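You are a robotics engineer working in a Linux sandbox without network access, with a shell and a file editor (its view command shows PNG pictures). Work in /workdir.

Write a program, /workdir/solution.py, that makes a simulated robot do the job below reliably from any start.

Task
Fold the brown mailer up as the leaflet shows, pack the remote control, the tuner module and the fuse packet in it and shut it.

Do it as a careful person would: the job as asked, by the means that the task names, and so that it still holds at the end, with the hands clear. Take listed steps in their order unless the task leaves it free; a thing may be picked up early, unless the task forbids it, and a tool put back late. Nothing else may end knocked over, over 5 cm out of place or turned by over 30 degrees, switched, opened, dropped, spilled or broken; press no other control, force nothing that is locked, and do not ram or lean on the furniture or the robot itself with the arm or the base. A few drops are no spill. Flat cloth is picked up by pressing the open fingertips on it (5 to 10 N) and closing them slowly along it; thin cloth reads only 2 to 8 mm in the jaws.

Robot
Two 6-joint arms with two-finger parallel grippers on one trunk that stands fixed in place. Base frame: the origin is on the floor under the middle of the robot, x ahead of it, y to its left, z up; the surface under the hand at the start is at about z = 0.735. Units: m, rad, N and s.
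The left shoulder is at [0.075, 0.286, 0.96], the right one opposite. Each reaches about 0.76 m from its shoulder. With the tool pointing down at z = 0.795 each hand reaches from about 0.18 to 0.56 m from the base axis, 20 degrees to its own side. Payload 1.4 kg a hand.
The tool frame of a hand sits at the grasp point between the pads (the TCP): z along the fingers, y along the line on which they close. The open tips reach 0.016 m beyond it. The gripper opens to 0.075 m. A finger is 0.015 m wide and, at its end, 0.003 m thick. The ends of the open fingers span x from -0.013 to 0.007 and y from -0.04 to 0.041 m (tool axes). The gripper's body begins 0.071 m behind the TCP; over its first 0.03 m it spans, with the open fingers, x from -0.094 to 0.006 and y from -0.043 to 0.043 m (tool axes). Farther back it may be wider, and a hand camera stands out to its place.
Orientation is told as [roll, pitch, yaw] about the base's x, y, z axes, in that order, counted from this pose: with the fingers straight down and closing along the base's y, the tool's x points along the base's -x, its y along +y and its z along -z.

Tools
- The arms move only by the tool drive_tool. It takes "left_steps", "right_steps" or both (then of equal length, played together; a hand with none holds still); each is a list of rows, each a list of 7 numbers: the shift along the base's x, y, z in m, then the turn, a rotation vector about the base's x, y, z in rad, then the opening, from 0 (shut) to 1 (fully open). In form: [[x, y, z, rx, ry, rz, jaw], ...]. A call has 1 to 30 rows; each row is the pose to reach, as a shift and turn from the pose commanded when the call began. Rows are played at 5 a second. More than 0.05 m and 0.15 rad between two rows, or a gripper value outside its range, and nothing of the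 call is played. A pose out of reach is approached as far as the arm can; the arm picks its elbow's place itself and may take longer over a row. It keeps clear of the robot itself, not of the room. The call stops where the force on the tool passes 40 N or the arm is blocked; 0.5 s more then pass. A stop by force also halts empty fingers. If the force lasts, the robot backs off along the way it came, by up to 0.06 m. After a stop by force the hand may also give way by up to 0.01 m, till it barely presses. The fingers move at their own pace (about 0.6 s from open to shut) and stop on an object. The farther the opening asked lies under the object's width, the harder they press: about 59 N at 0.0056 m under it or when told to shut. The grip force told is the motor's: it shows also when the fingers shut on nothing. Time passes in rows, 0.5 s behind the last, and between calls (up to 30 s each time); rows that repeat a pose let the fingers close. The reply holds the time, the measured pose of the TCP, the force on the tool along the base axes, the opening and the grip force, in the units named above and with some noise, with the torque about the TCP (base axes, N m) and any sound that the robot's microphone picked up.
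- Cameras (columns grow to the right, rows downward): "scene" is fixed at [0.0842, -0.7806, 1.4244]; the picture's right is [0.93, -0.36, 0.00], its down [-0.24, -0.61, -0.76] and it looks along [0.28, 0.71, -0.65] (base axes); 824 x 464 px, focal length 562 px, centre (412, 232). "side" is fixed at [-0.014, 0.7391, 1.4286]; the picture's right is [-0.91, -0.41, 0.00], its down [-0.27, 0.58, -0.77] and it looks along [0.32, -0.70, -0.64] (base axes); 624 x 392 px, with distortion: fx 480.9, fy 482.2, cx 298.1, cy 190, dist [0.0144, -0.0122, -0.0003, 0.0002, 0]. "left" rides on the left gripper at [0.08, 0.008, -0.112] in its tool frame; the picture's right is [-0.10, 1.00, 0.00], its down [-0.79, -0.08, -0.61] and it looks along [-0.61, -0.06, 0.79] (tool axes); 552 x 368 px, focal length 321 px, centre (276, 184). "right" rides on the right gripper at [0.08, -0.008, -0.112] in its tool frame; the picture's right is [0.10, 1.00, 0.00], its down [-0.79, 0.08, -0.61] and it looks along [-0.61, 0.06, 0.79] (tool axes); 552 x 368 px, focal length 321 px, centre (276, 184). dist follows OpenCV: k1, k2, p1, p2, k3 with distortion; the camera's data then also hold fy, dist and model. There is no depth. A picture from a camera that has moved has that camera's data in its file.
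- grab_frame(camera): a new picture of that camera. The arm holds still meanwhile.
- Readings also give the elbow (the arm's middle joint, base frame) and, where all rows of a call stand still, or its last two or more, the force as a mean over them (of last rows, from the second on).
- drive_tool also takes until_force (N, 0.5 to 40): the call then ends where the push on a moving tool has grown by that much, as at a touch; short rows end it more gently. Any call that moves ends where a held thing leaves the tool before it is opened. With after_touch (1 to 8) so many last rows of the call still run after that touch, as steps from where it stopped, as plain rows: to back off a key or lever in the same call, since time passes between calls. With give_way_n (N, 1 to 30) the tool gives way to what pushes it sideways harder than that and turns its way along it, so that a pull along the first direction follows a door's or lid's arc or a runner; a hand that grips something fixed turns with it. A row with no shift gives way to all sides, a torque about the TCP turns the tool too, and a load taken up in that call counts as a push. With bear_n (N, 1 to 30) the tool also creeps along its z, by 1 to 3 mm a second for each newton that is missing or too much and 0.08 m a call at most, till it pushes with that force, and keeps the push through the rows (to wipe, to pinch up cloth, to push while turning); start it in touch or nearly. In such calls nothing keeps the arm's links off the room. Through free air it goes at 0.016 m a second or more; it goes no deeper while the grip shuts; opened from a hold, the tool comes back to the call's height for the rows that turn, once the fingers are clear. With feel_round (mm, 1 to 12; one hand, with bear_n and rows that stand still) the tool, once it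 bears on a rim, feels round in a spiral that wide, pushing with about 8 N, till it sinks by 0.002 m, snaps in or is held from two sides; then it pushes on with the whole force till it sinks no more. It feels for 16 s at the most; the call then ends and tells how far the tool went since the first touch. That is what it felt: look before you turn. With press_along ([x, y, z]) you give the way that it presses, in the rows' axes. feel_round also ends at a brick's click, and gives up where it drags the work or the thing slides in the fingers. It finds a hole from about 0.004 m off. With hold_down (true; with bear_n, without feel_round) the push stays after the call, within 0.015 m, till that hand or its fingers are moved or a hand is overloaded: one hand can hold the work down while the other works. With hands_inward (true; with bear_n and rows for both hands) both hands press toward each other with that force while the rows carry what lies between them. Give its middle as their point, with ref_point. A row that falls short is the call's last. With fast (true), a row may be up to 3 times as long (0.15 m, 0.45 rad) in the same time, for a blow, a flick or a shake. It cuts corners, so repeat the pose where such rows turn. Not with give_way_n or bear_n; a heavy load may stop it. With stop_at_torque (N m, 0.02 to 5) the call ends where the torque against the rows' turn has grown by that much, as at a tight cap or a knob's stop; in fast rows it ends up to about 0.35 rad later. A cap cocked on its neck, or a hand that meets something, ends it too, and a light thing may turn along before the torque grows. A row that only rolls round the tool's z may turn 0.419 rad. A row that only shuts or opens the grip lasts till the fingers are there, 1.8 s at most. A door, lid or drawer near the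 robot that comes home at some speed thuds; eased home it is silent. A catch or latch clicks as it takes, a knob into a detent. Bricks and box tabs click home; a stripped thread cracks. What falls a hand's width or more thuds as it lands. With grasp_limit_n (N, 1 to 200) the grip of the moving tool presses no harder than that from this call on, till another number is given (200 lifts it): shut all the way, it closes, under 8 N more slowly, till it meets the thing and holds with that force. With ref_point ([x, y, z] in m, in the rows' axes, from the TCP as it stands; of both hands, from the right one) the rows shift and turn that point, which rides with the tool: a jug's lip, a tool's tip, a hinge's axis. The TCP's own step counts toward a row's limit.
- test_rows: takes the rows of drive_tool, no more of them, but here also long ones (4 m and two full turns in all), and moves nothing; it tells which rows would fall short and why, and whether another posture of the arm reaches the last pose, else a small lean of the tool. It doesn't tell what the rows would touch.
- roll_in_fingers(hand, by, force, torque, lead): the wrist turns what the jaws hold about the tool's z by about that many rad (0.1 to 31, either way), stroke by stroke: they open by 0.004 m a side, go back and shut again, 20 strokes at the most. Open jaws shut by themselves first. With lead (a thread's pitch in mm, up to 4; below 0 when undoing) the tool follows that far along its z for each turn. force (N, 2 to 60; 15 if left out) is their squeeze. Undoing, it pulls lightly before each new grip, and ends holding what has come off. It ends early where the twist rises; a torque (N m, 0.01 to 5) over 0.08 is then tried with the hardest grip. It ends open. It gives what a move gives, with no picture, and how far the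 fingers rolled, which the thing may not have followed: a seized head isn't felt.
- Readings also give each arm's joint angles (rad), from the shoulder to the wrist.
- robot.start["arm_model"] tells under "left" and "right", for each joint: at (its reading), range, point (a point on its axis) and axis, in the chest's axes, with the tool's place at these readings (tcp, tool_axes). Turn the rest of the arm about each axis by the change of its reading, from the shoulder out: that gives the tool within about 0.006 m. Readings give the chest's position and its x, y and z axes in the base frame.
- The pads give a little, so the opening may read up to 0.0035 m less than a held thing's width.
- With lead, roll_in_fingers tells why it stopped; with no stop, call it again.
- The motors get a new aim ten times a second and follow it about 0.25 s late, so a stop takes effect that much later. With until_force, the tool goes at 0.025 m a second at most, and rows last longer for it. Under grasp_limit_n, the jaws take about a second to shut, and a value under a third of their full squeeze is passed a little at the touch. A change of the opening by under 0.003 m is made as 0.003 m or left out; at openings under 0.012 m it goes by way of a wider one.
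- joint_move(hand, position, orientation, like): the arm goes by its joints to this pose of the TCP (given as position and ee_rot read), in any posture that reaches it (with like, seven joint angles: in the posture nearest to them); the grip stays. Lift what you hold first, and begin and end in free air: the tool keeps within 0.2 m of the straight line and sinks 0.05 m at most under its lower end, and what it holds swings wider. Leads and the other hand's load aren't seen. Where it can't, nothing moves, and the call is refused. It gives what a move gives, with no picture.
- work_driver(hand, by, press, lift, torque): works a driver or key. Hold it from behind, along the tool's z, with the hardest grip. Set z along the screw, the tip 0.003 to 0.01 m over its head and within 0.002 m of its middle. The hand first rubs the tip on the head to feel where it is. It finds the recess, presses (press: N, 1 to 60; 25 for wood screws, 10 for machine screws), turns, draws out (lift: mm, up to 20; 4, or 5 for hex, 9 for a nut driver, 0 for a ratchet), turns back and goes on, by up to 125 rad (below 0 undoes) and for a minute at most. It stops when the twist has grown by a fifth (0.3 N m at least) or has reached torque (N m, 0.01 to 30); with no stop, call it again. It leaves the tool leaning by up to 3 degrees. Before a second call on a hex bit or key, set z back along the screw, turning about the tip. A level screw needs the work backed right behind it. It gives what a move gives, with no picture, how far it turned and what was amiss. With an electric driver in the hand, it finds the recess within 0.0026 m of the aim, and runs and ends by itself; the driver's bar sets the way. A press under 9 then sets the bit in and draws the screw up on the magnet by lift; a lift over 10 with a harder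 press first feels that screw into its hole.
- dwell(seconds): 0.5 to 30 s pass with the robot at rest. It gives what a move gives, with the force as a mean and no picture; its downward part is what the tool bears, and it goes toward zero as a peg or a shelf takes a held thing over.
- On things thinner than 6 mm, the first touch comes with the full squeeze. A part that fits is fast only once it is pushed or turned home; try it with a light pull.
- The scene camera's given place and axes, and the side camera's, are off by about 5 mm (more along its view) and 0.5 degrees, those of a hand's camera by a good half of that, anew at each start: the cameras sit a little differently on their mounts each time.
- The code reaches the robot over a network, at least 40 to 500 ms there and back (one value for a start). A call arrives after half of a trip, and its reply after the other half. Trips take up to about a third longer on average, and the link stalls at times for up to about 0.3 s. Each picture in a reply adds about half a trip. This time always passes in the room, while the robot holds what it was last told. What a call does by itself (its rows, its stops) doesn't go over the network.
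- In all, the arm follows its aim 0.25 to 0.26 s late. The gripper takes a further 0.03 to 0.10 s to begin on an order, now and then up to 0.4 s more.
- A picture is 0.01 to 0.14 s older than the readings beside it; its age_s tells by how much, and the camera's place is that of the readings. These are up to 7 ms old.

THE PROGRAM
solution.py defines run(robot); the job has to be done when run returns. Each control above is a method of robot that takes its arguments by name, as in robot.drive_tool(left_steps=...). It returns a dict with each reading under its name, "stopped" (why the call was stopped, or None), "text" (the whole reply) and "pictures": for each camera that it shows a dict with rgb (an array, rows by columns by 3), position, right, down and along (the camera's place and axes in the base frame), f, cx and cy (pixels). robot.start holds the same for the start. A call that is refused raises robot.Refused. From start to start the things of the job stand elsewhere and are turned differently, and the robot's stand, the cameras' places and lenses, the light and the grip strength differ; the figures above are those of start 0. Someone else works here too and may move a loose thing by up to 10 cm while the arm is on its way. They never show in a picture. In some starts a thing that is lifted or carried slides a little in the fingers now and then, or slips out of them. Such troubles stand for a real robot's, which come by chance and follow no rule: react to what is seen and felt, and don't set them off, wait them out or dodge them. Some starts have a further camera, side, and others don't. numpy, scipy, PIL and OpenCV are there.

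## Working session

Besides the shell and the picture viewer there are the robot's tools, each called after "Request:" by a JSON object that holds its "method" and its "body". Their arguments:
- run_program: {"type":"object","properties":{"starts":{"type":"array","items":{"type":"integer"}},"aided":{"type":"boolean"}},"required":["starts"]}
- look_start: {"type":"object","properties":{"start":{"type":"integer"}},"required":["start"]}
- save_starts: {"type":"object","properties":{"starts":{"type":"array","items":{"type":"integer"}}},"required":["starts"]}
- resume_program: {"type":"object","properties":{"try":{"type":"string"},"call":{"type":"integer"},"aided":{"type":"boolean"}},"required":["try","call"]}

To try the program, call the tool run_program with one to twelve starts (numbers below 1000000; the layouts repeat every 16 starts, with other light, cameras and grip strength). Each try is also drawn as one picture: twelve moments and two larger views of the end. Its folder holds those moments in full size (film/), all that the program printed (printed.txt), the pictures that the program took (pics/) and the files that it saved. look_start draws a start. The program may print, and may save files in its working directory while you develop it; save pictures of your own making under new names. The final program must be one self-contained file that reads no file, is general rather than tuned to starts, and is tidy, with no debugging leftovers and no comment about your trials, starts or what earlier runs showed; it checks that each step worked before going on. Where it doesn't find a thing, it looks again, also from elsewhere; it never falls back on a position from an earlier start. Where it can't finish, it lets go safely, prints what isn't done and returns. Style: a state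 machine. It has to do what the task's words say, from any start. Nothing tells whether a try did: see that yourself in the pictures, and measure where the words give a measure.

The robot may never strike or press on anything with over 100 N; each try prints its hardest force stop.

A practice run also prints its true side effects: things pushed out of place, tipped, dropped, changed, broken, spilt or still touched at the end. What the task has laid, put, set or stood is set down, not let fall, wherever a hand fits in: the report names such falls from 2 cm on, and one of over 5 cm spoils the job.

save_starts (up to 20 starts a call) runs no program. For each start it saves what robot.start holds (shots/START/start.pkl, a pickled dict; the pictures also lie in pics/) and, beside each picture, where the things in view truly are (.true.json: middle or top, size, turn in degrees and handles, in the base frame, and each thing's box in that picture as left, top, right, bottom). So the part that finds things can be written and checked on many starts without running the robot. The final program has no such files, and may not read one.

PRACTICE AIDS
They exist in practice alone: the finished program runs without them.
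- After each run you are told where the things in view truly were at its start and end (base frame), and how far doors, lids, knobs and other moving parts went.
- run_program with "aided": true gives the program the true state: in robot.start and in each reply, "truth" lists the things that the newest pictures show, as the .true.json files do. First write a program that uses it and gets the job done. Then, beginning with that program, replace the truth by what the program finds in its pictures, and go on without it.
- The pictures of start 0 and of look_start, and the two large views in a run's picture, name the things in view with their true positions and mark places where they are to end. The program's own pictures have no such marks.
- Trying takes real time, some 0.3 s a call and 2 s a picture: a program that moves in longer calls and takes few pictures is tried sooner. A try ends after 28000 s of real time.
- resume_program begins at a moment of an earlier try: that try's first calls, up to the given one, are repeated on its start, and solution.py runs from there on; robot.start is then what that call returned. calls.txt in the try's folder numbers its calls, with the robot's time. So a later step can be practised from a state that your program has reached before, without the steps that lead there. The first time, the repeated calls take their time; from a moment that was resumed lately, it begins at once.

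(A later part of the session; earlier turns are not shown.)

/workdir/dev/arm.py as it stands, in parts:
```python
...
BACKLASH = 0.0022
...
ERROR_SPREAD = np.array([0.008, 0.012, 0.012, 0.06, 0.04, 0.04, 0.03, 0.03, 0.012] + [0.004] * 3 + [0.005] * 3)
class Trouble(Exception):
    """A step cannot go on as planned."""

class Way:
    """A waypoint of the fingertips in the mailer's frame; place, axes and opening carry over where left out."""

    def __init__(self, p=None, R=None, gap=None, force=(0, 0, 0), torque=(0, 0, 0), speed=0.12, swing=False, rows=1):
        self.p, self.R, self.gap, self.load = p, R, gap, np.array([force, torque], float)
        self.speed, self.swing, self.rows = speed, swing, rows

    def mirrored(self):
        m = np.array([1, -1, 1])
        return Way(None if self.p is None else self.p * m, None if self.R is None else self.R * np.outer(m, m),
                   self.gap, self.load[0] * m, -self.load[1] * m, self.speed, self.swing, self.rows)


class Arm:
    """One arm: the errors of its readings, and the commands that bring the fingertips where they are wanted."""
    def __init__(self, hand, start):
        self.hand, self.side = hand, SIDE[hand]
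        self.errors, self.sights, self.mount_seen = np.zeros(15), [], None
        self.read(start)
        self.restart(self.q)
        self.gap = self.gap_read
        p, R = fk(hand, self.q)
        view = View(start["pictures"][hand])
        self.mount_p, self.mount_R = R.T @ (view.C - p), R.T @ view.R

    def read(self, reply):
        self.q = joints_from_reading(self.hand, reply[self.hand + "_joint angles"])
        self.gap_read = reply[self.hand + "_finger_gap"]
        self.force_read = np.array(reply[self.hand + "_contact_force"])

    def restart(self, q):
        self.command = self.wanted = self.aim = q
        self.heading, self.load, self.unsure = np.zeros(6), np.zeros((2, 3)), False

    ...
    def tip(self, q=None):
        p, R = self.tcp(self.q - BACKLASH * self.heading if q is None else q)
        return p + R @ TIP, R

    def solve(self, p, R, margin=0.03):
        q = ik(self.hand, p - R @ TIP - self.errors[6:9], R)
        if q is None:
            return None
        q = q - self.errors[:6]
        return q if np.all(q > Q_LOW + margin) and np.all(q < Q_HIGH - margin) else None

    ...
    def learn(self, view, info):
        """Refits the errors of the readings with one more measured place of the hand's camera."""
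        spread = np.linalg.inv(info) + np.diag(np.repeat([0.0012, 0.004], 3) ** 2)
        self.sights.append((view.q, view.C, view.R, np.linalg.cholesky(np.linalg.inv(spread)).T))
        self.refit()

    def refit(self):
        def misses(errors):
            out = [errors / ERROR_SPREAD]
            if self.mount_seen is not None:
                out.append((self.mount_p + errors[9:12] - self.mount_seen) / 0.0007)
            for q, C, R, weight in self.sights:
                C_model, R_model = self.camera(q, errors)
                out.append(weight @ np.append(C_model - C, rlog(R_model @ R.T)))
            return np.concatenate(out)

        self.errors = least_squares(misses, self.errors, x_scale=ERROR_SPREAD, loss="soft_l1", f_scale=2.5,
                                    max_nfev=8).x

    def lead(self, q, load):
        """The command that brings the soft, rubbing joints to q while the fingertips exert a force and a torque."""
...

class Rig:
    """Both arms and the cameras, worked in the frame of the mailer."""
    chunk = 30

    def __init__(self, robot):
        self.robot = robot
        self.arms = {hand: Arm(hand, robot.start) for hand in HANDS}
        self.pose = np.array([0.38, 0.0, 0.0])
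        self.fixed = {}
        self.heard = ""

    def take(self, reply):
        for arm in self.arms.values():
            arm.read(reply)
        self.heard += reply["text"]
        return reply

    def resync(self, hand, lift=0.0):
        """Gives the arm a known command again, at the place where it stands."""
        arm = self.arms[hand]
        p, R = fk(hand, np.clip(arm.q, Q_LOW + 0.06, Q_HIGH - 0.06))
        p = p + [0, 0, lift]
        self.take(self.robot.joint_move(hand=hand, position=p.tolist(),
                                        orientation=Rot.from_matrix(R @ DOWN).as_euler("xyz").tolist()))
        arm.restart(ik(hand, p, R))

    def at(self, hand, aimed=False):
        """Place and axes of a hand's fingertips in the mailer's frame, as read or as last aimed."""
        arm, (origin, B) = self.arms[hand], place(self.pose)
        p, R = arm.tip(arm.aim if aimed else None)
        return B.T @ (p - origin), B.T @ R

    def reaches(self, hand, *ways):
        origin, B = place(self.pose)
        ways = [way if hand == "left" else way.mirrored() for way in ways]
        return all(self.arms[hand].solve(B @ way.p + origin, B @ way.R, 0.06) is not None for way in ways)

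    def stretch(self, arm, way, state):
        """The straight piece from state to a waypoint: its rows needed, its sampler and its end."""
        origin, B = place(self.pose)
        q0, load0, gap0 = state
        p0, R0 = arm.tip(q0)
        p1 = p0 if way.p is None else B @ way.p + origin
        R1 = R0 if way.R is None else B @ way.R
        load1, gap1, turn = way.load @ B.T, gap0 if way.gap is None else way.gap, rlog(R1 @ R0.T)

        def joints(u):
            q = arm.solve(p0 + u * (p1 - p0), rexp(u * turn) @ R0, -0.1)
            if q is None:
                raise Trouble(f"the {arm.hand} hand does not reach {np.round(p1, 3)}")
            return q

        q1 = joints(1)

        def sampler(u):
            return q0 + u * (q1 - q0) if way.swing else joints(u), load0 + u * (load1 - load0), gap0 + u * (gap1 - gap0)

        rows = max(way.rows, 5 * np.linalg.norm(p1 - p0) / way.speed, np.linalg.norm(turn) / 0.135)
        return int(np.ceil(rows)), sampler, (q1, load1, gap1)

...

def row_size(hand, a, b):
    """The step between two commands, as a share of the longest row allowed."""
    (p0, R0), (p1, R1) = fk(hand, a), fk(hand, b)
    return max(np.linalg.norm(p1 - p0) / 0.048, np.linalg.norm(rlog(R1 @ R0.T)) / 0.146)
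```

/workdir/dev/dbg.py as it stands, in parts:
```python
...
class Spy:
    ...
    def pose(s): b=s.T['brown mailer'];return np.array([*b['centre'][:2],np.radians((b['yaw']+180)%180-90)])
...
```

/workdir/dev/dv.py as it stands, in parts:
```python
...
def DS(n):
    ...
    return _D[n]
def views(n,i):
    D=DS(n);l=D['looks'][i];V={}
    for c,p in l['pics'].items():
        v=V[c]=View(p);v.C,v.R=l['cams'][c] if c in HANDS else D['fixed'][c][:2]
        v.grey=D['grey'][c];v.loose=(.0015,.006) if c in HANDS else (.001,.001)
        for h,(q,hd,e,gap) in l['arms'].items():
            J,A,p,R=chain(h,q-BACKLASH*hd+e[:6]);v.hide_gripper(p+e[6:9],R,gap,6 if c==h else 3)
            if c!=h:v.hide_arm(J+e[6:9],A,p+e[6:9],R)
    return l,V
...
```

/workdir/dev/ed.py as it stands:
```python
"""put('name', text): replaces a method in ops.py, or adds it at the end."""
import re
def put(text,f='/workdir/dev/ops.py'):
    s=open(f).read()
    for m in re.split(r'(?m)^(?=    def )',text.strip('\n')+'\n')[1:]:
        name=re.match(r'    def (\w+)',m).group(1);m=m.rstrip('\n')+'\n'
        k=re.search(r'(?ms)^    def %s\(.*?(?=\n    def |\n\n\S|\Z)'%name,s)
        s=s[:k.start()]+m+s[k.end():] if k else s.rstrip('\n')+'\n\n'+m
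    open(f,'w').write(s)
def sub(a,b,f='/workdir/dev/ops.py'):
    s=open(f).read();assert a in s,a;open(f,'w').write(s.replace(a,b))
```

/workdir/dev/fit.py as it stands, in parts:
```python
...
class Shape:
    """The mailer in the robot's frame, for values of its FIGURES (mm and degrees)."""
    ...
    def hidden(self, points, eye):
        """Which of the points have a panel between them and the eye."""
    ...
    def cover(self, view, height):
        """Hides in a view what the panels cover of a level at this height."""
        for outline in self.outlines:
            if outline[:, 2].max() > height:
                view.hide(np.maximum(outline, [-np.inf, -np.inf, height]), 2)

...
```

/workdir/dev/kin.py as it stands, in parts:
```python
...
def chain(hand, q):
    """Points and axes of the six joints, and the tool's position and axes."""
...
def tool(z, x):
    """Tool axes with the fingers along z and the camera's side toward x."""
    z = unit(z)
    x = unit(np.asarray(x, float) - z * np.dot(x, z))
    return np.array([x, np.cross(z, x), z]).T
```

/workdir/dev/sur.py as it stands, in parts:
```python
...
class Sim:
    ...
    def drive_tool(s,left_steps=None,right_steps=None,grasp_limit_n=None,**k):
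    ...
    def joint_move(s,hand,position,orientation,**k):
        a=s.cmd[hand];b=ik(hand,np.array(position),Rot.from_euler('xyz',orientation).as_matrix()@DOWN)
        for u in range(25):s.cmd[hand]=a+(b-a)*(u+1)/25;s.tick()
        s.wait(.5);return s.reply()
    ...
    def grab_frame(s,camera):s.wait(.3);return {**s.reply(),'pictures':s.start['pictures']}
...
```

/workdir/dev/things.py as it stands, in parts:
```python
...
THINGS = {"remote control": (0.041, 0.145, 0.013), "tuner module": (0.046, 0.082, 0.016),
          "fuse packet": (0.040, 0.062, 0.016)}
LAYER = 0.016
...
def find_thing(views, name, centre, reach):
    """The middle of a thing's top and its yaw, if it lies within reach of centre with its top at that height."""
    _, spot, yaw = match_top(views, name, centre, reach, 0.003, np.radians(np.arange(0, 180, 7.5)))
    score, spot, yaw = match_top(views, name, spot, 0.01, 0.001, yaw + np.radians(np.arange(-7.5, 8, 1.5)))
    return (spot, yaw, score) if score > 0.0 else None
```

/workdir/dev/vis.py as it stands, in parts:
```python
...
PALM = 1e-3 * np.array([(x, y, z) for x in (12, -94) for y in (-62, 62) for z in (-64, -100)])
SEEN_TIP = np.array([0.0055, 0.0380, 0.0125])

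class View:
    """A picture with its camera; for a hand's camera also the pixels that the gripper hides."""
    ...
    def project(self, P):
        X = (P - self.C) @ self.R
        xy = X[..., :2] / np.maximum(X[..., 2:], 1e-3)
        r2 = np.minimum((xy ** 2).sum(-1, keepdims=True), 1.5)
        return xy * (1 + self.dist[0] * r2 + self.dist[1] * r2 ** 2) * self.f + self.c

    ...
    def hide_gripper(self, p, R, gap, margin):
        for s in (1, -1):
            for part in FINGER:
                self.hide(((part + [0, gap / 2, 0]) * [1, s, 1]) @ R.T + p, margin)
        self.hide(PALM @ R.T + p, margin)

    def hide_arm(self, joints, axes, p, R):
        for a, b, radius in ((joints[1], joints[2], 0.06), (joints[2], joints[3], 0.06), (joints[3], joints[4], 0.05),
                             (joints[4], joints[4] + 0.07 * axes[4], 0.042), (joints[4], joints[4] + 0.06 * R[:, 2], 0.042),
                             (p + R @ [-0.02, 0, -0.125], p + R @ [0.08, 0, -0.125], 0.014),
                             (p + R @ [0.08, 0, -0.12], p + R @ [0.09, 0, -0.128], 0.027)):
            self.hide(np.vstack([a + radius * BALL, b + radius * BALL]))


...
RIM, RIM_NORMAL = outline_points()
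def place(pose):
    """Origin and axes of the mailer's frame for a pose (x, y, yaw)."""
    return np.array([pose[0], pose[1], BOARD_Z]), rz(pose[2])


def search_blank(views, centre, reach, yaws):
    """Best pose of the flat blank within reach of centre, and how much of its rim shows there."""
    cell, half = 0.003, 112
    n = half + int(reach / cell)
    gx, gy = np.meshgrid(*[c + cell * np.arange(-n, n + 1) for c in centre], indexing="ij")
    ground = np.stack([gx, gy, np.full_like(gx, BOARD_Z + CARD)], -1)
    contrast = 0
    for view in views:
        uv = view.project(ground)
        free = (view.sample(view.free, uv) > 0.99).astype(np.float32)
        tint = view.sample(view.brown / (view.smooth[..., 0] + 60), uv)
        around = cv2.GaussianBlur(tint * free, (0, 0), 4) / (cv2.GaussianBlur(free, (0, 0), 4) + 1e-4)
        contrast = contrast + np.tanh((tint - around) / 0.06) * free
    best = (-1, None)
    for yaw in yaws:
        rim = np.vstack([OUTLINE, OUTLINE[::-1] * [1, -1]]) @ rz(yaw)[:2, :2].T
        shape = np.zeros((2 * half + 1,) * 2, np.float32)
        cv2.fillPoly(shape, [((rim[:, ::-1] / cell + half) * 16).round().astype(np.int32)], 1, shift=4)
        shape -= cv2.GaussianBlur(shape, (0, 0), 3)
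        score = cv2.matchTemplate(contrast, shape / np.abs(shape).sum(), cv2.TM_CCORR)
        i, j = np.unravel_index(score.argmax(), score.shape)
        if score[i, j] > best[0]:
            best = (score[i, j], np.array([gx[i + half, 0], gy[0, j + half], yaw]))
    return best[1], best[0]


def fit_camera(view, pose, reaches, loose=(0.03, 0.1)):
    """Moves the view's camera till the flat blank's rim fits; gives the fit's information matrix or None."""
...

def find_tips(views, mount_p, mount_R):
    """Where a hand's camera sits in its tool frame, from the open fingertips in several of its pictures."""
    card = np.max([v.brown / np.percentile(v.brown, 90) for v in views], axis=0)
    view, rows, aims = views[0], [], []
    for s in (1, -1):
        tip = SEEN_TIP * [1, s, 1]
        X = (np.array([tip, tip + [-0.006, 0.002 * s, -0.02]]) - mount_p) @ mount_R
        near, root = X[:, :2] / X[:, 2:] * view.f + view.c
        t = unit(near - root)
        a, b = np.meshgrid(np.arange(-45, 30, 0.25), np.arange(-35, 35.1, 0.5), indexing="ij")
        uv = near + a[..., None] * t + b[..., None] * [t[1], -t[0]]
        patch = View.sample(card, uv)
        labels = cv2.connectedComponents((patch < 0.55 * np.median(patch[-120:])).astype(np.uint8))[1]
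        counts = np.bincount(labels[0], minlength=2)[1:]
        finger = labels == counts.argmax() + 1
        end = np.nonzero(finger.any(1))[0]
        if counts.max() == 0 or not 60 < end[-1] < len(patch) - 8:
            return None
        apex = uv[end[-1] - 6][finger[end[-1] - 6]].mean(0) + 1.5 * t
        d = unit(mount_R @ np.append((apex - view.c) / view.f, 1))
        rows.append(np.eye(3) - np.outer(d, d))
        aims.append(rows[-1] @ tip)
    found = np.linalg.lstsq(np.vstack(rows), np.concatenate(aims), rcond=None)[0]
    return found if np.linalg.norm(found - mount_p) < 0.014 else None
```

```bash
cd /workdir/dev; sed -i 's/score > 0.0 else/score > -9 else/' things.py; cat > et2.py <<'EOF'
from dv import *
for n in sys.argv[1:]:
    D=DS(n);I=[i for i,l in enumerate(D['looks']) if l['tag']=='pack']
    for lev,i in enumerate(I):
        out=[]
        for lv,k in enumerate(THINGS):
            l,V=views(n,i);sh=Shape(np.array([l['pose'][0]*1e3,l['pose'][1]*1e3,np.degrees(l['pose'][2])]+[l['angles'][k] for k in FIGURES[3:]]));z=BOARD_Z+CARD+LAYER*lv+THINGS[k][2]
            for v in V.values():sh.cover(v,z)
            for W in([V['left'],V['right']],list(V.values())):
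                r=find_thing(W,k,np.append(l['pose'][:2],z),.05);out.append('%s %.2f (%.0f,%.0f) %.0f'%(k[:1],r[2],*(r[0][:2]-l['pose'][:2])*1e3,np.degrees(r[1])))
        print(n,lev,*out,sep=' | ')
EOF
python3 et2.py 031s26 031s16 031s30
```

```text
031s26 | 0 | r 0.67 (10,-1) 88 | r 0.67 (10,-1) 88 | t 0.45 (3,0) 88 | t 0.43 (5,-0) 88 | f -0.29 (-3,-8) 88 | f -0.33 (-2,-2) -2
031s26 | 1 | r 0.36 (13,0) 84 | r 0.40 (11,0) 86 | t 0.57 (6,4) 90 | t 0.58 (6,5) 90 | f -0.27 (-3,-7) 87 | f -0.33 (-3,2) 0
031s26 | 2 | r 0.09 (-52,-0) 140 | r 0.09 (-32,-44) 158 | t 0.01 (-34,0) 88 | t 0.01 (-34,0) 88 | f 0.63 (5,-2) 90 | f 0.66 (6,-2) 90
031s16 | 0 | r 0.64 (12,5) 92 | r 0.64 (12,5) 92 | t 0.49 (3,3) 88 | t 0.49 (3,3) 88 | f -0.34 (1,-6) 105 | f -0.32 (-4,11) 98
031s16 | 1 | r 0.39 (13,3) 99 | r 0.35 (12,3) 99 | t 0.51 (4,2) 98 | t 0.51 (4,2) 98 | f -0.29 (-3,-5) 88 | f -0.30 (-3,-5) 88
031s16 | 2 | r 0.11 (-36,23) 179 | r 0.11 (-36,23) 179 | t 0.03 (-34,-2) 93 | t 0.02 (-34,-2) 93 | f 0.63 (5,-8) 93 | f 0.63 (5,-8) 93
031s30 | 0 | r 0.64 (8,3) 90 | r 0.64 (8,3) 90 | t 0.49 (0,2) 88 | t 0.48 (0,2) 88 | f -0.33 (-4,1) 2 | f -0.34 (-4,1) 2
031s30 | 1 | r 0.27 (12,-8) 82 | r 0.27 (12,-8) 82 | t 0.51 (3,-12) 90 | t 0.51 (3,-12) 90 | f -0.28 (-5,1) 90 | f -0.28 (-5,-9) 90
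031s30 | 2 | r 0.11 (-40,18) 0 | r 0.10 (-40,19) 180 | t 0.04 (-36,-17) 94 | t 0.04 (-37,-2) 88 | f 0.63 (3,-10) 90 | f 0.63 (3,-10) 90
```

```bash
cd /workdir/dev; mkdir -p old031; cp *.py old031/; python3 - <<'EOF'
from ed import *
sub("return (spot, yaw, score) if score > -9 else None","return (spot, yaw) if score > 0.37 else None",'things.py')
A='arm.py'
sub("self.errors, self.sights, self.mount_seen = np.zeros(15), [], None","self.errors, self.sights, self.mount_seen, self.parked = np.zeros(15), [], None, False",A)
sub('''        self.force_read = np.array(reply[self.hand + "_contact_force"])\n''','',A)
sub('''    chunk = 30\n''','',A)
sub('''TIP = np.array''','''MOST_ROWS = 30\nMIRROR = np.array([1, -1, 1])\nTIP = np.array''',A)
put('''
    def mirrored(self):
        return Way(None if self.p is None else self.p * MIRROR,
                   None if self.R is None else self.R * np.outer(MIRROR, MIRROR),
                   self.gap, self.load[0] * MIRROR, -self.load[1] * MIRROR, self.speed, self.swing, self.rows)
''',A)
s=open(A).read();s=s[:s.index('class Rig:')]+'''class Rig:
    """Both arms and the cameras, worked in the frame of the mailer, which is mirrored for the right hand."""

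    def __init__(self, robot):
        self.robot = robot
        self.arms = {hand: Arm(hand, robot.start) for hand in HANDS}
        self.pose = np.array([0.4, 0.0, 0.0])
        self.fixed = {name: None for name in robot.start["pictures"] if name not in HANDS}
        self.greys = {}
        self.heard = ""

    def take(self, reply):
        for arm in self.arms.values():
            arm.read(reply)
        self.heard += reply["text"]
        return reply

    def resync(self, hand):
        """Gives the arm a known command again, at the place where it stands."""
        arm = self.arms[hand]
        p, R = fk(hand, np.clip(arm.q, Q_LOW + 0.06, Q_HIGH - 0.06))
        self.take(self.robot.joint_move(hand=hand, position=p.tolist(),
                                        orientation=Rot.from_matrix(R @ DOWN).as_euler("xyz").tolist()))
        arm.restart(ik(hand, p, R))

    def own(self, hand, p, R):
        """A place and axes of the robot's frame as a hand's waypoints give them."""
        (origin, B), m = place(self.pose), MIRROR ** (hand == "right")
        return B.T @ (p - origin) * m, B.T @ R * np.outer(m, m)

    def at(self, hand, aimed=False):
        """Place and axes of a hand's fingertips, as read or as last aimed."""
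        arm = self.arms[hand]
        return self.own(hand, *arm.tip(arm.aim if aimed else None))

    def reaches(self, hand, *ways, margin=0.06):
        origin, B = place(self.pose)
        ways = [way if hand == "left" else way.mirrored() for way in ways]
        return all(self.arms[hand].solve(B @ way.p + origin, B @ way.R, margin) is not None for way in ways)

'''+s[s.index('    def stretch'):];open(A,'w').write(s)
put('''
    def go(self, hands, *ways):
        """Takes one hand or both through the same waypoints."""
        self.move(dict.fromkeys(listed(hands), ways))

    def move(self, ways):
        """Takes each hand through its own waypoints; the hands pass theirs together."""
        ways = {self.arms[hand]: [way if hand == "left" else way.mirrored() for way in ways[hand]] for hand in ways}
        states, samples, plan = [(arm.aim, arm.load, arm.gap) for arm in ways], [], []
        for together in zip(*ways.values()):
            rows, samplers, states = zip(*map(self.stretch, ways, together, states))
            samples += [[sampler((i + 1) / max(rows)) for sampler in samplers] for i in range(max(rows))]
        for sample in samples + samples[-1:]:
            for arm, (q, load, gap) in zip(ways, sample):
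                arm.wanted, arm.gap, arm.parked = arm.lead(q, load), gap, False
            plan.append([np.append(arm.wanted, arm.gap) for arm in self.arms.values()])
        self.play(np.array(plan), list(ways))

    def play(self, plan, moving):
        """Sends both arms' joint commands and openings. A stop unloads both arms, which then take up their plan gently."""
        arms, stops, single = list(self.arms.values()), 0, 0
        while len(plan):
            rows, last = [], np.array([np.append(arm.command, gap) for arm, gap in zip(arms, plan[0, :, 6])])
            for step in plan:
                n = 1 + int(max(row_size(arm.hand, a[:6], b[:6]) for arm, a, b in zip(arms, last, step)))
                rows += list(np.linspace(last, step, n + 1)[1:])
                last = step
            plan, steps, count = np.array(rows), {}, 1 if single > 0 else MOST_ROWS
            for j, arm in enumerate(arms):
                if arm in moving or not np.allclose(arm.command, arm.wanted):
                    steps[arm.hand + "_steps"] = [arm.row(row) for row in plan[:count, j]]
            reply = self.take(self.robot.drive_tool(**steps))
            why = reply["stopped"] or ""
            if not why and "out of reach" not in reply["text"]:
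                for arm, row in zip(arms, plan[:count][-1]):
                    arm.command = row[:6]
                plan, single = plan[count:], single - 1
                continue
            for arm in arms if why else moving:
                arm.command, arm.unsure = arm.q, True
            stops += 1 if "left the tool" in why else 3 if why else 8
            if stops >= 8:
                raise Trouble(why.split(";")[0] or "a pose was out of reach")
            plan = plan[min(int(re.search(r"row (\\d+)", why + " row 1")[1]), len(plan)) - 1:]
            here = np.array([np.append(arm.q, gap) for arm, gap in zip(arms, plan[0, :, 6])])
            single = 7 if "blocked" in why else 0
            plan = np.concatenate([np.linspace(here, plan[0], max(single, 3) + 1)[1:-1], plan])

    def look(self, camera):
        """A new picture, with its camera where it truly is and the robot's own parts hidden."""
        view = View(self.robot.grab_frame(camera=camera)["pictures"][camera])
        view.grey, view.loose = self.greys.get(camera), (0.0015, 0.006) if camera in HANDS else (0.001, 0.001)
        if camera in HANDS:
            arm = self.arms[camera]
            R = view.R @ arm.mount_R.T
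            q = ik(camera, view.C - R @ arm.mount_p, R)
            arm.q = arm.q if q is None else q
            view.q = arm.q - BACKLASH * arm.heading
            view.C, view.R = arm.camera(view.q, arm.errors)
        elif self.fixed[camera]:
            view.C, view.R = self.fixed[camera]
        for hand, arm in self.arms.items():
            joints, axes, p, R = chain(hand, arm.q + arm.errors[:6])
            joints, p = joints + arm.errors[6:9], p + arm.errors[6:9]
            view.hide_gripper(p, R, arm.gap_read, 3 if hand != camera else 24 if arm.mount_seen is None else 6)
            if hand != camera:
                view.hide_arm(joints, axes, p, R)
        return view

    def calibrate(self):
        """Finds the flat blank and measures the arms and the cameras against it. Tells whether that worked."""
        for hand, arm in self.arms.items():
            arm.sights, arm.mount_seen = [], None
            self.resync(hand)
        self.pose = search_blank(self.look("scene"), (0.4, 0), 0.25, np.radians(np.arange(-24, 25, 3)))
        back = (0.36 - self.pose[0], -self.pose[1], 0)
        seen = {hand: [] for hand in HANDS}
        for p, z, x in (((0.0, 0.14, 0.17), (0.1, -0.15, -1), (-1, 0.7, 0)),
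                        ((-0.02, 0.10, 0.11), (0.0, -0.8, -1), (-1, 0, 0)),
                        ((0.08, 0.11, 0.11), (0.5, -0.5, -1), (-0.4, 1, 0)),
                        ((0.03, 0.15, 0.12), (-0.05, -0.2, -1), (0.3, 1, 0)),
                        ((-0.05, 0.21, 0.18), (0.15, -0.35, -1), (-0.4, 1, 0))):
            self.move({hand: [Way(p + 0.6 * MIRROR ** (hand == "right") * back, tool(z, x), 0.075, speed=0.22, swing=True)]
                       for hand in HANDS})
            for hand, arm in self.arms.items():
                view = self.look(hand)
                seen[hand].append(view)
                if len(arm.sights) < 2:
                    found = search_blank(view, self.pose[:2], 0.08, self.pose[2] + np.radians(np.arange(-9, 10, 3)))
                    (o1, B1), (o0, B0) = place(found), place(self.pose)
                    view.C, view.R = B0 @ B1.T @ (view.C - o1) + o0, B0 @ B1.T @ view.R
                info = fit_camera(view, self.pose, (24, 16, 10, 6, 4, 3, 2, 2))
                if info is not None:
                    arm.learn(view, info)
                    self.greys[hand] = board_tint(view, self.pose)
        for hand, arm in self.arms.items():
            arm.mount_seen = find_tips(seen[hand], arm.mount_p, arm.mount_R)
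            arm.refit()
        for camera in self.fixed:
            view = self.look(camera)
            if fit_camera(view, self.pose, (12, 8, 6, 4, 3, 2, 2), (0.008, 0.012)) is not None:
                self.fixed[camera], self.greys[camera] = (view.C, view.R), board_tint(view, self.pose)
        return all(len(arm.sights) > 2 and arm.mount_seen is not None and arm.misfit < 40 for arm in self.arms.values())

    def views(self, hands=()):
        """Pictures from the fixed cameras, the parked hands and these hands."""
        cameras = [name for name in self.greys if name not in HANDS or name in hands or self.arms[name].parked]
        return [self.look(camera) for camera in cameras]
''',A)
s=open(A).read();i=s.index('\n\ndef row_size');j=s.index('\n    def views');s=s[:i]+s[j:]+s[i:j];open(A,'w').write(s)
sub('''        self.errors = least_squares(misses, self.errors, x_scale=ERROR_SPREAD, loss="soft_l1", f_scale=2.5,
                                    max_nfev=8).x''','''        fit = least_squares(misses, self.errors, x_scale=ERROR_SPREAD, loss="soft_l1", f_scale=2.5, max_nfev=8)
        self.errors, self.misfit = fit.x, fit.cost''',A)
sub("self.errors, self.sights, self.mount_seen, self.parked = np.zeros(15), [], None, False","self.errors, self.misfit, self.sights, self.mount_seen, self.parked = np.zeros(15), 0.0, [], None, False",A)
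sub('''class Way:''','''def listed(hands):
    return [hands] if hands in HANDS else list(hands)


class Way:''',A)
V='vis.py';s=open(V).read()
s=s.replace('def search_blank(views,','def search_blank(view,').replace(', and how much of its rim shows there."""','."""').replace('return best[1], best[0]','return best[1]')
i=s.index('    contrast = 0\n');j=s.index('    best = (-1, None)')
s=s[:i]+'''    uv = view.project(ground)
    free = (view.sample(view.free, uv) > 0.99).astype(np.float32)
    tint = view.sample(view.brown / (view.smooth[..., 0] + 60), uv)
    around = cv2.GaussianBlur(tint * free, (0, 0), 4) / (cv2.GaussianBlur(free, (0, 0), 4) + 1e-4)
    contrast = np.tanh((tint - around) / 0.06) * free
'''+s[j:]
s=s.replace('def find_tips','''def board_tint(view, pose):
    """The tint that the grey board round the flat blank has in a camera."""
    origin, B = place(pose)
    uv = view.project((RIM + 0.012 * RIM_NORMAL) @ B.T + origin)[None]
    return np.percentile(view.sample(view.tint, uv)[view.sample(view.free, uv) > 0.99], 40)


def find_tips''');open(V,'w').write(s)
EOF
sed -n '/    def views/,$p' arm.py
```

```text
    def views(self, hands=()):
        """Pictures from the fixed cameras, the parked hands and these hands."""
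        cameras = [name for name in self.greys if name not in HANDS or name in hands or self.arms[name].parked]
        return [self.look(camera) for camera in cameras]


def row_size(hand, a, b):
    """The step between two commands, as a share of the longest row allowed."""
    (p0, R0), (p1, R1) = fk(hand, a), fk(hand, b)
    return max(np.linalg.norm(p1 - p0) / 0.048, np.linalg.norm(rlog(R1 @ R0.T)) / 0.146)
```

```bash
cd /workdir; grep -h '!' runs/0[0123]*/log.txt | sed -E 's/^[0-9]+ //; s/[0-9]+(\.[0-9]+)?/N/g; s/left|right/H/g' | sort | uniq -c | sort -rn | head -14 | cut -c1-420
```

```text
     45 ! stopped in row N (H hand): the held thing H the tool; the commanded pose is now the measured one
     23 ! None ['stops so far: N, the hardest at N N']
     16 ! stopped in row N (H hand): the force on the tool passed its limit at N N (the readings are from after the stop); the commanded pose is now the measured one
     10 !  heard: click, click
      7 ! None ["H hand out of reach, approached as far as the arm can: row N (row N: the arm would meet the robot's body; short by N m and N rad)"]
      6 ! stopped in row N (H hand): the arm was blocked; the commanded pose is now the measured one
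      5 ! stopped in row N (H hand): the force on the tool passed its limit at N N (the readings are from after the stop); the commanded pose is now the measured one ['stops so far: N, the hardest at N N', 'stopped in row N (H hand): the force on the tool passed its limit at N N (the readings are from after the stop); the commanded pose is now the measured one']
      2 !  H hand out of reach, approached as far as the arm can: row N (row N: the arm would meet the robot's body; short by N m and N rad)
      2 !  H hand out of reach, approached as far as the arm can: row N (row N: the arm would meet the other arm; short by N m and N rad)
      1 ! stopped in row N (H hand): the held thing H the tool; the commanded pose is now the measured one heard: click, click
      1 ! stopped in row N (H hand): the force on the tool passed its limit at N N (the readings are from after the stop); the commanded pose is now the measured one []
      1 !  H hand out of reach, approached as far as the arm can: row N (row N: joint N at its end (N is at the shoulder); short by N m and N rad)
```

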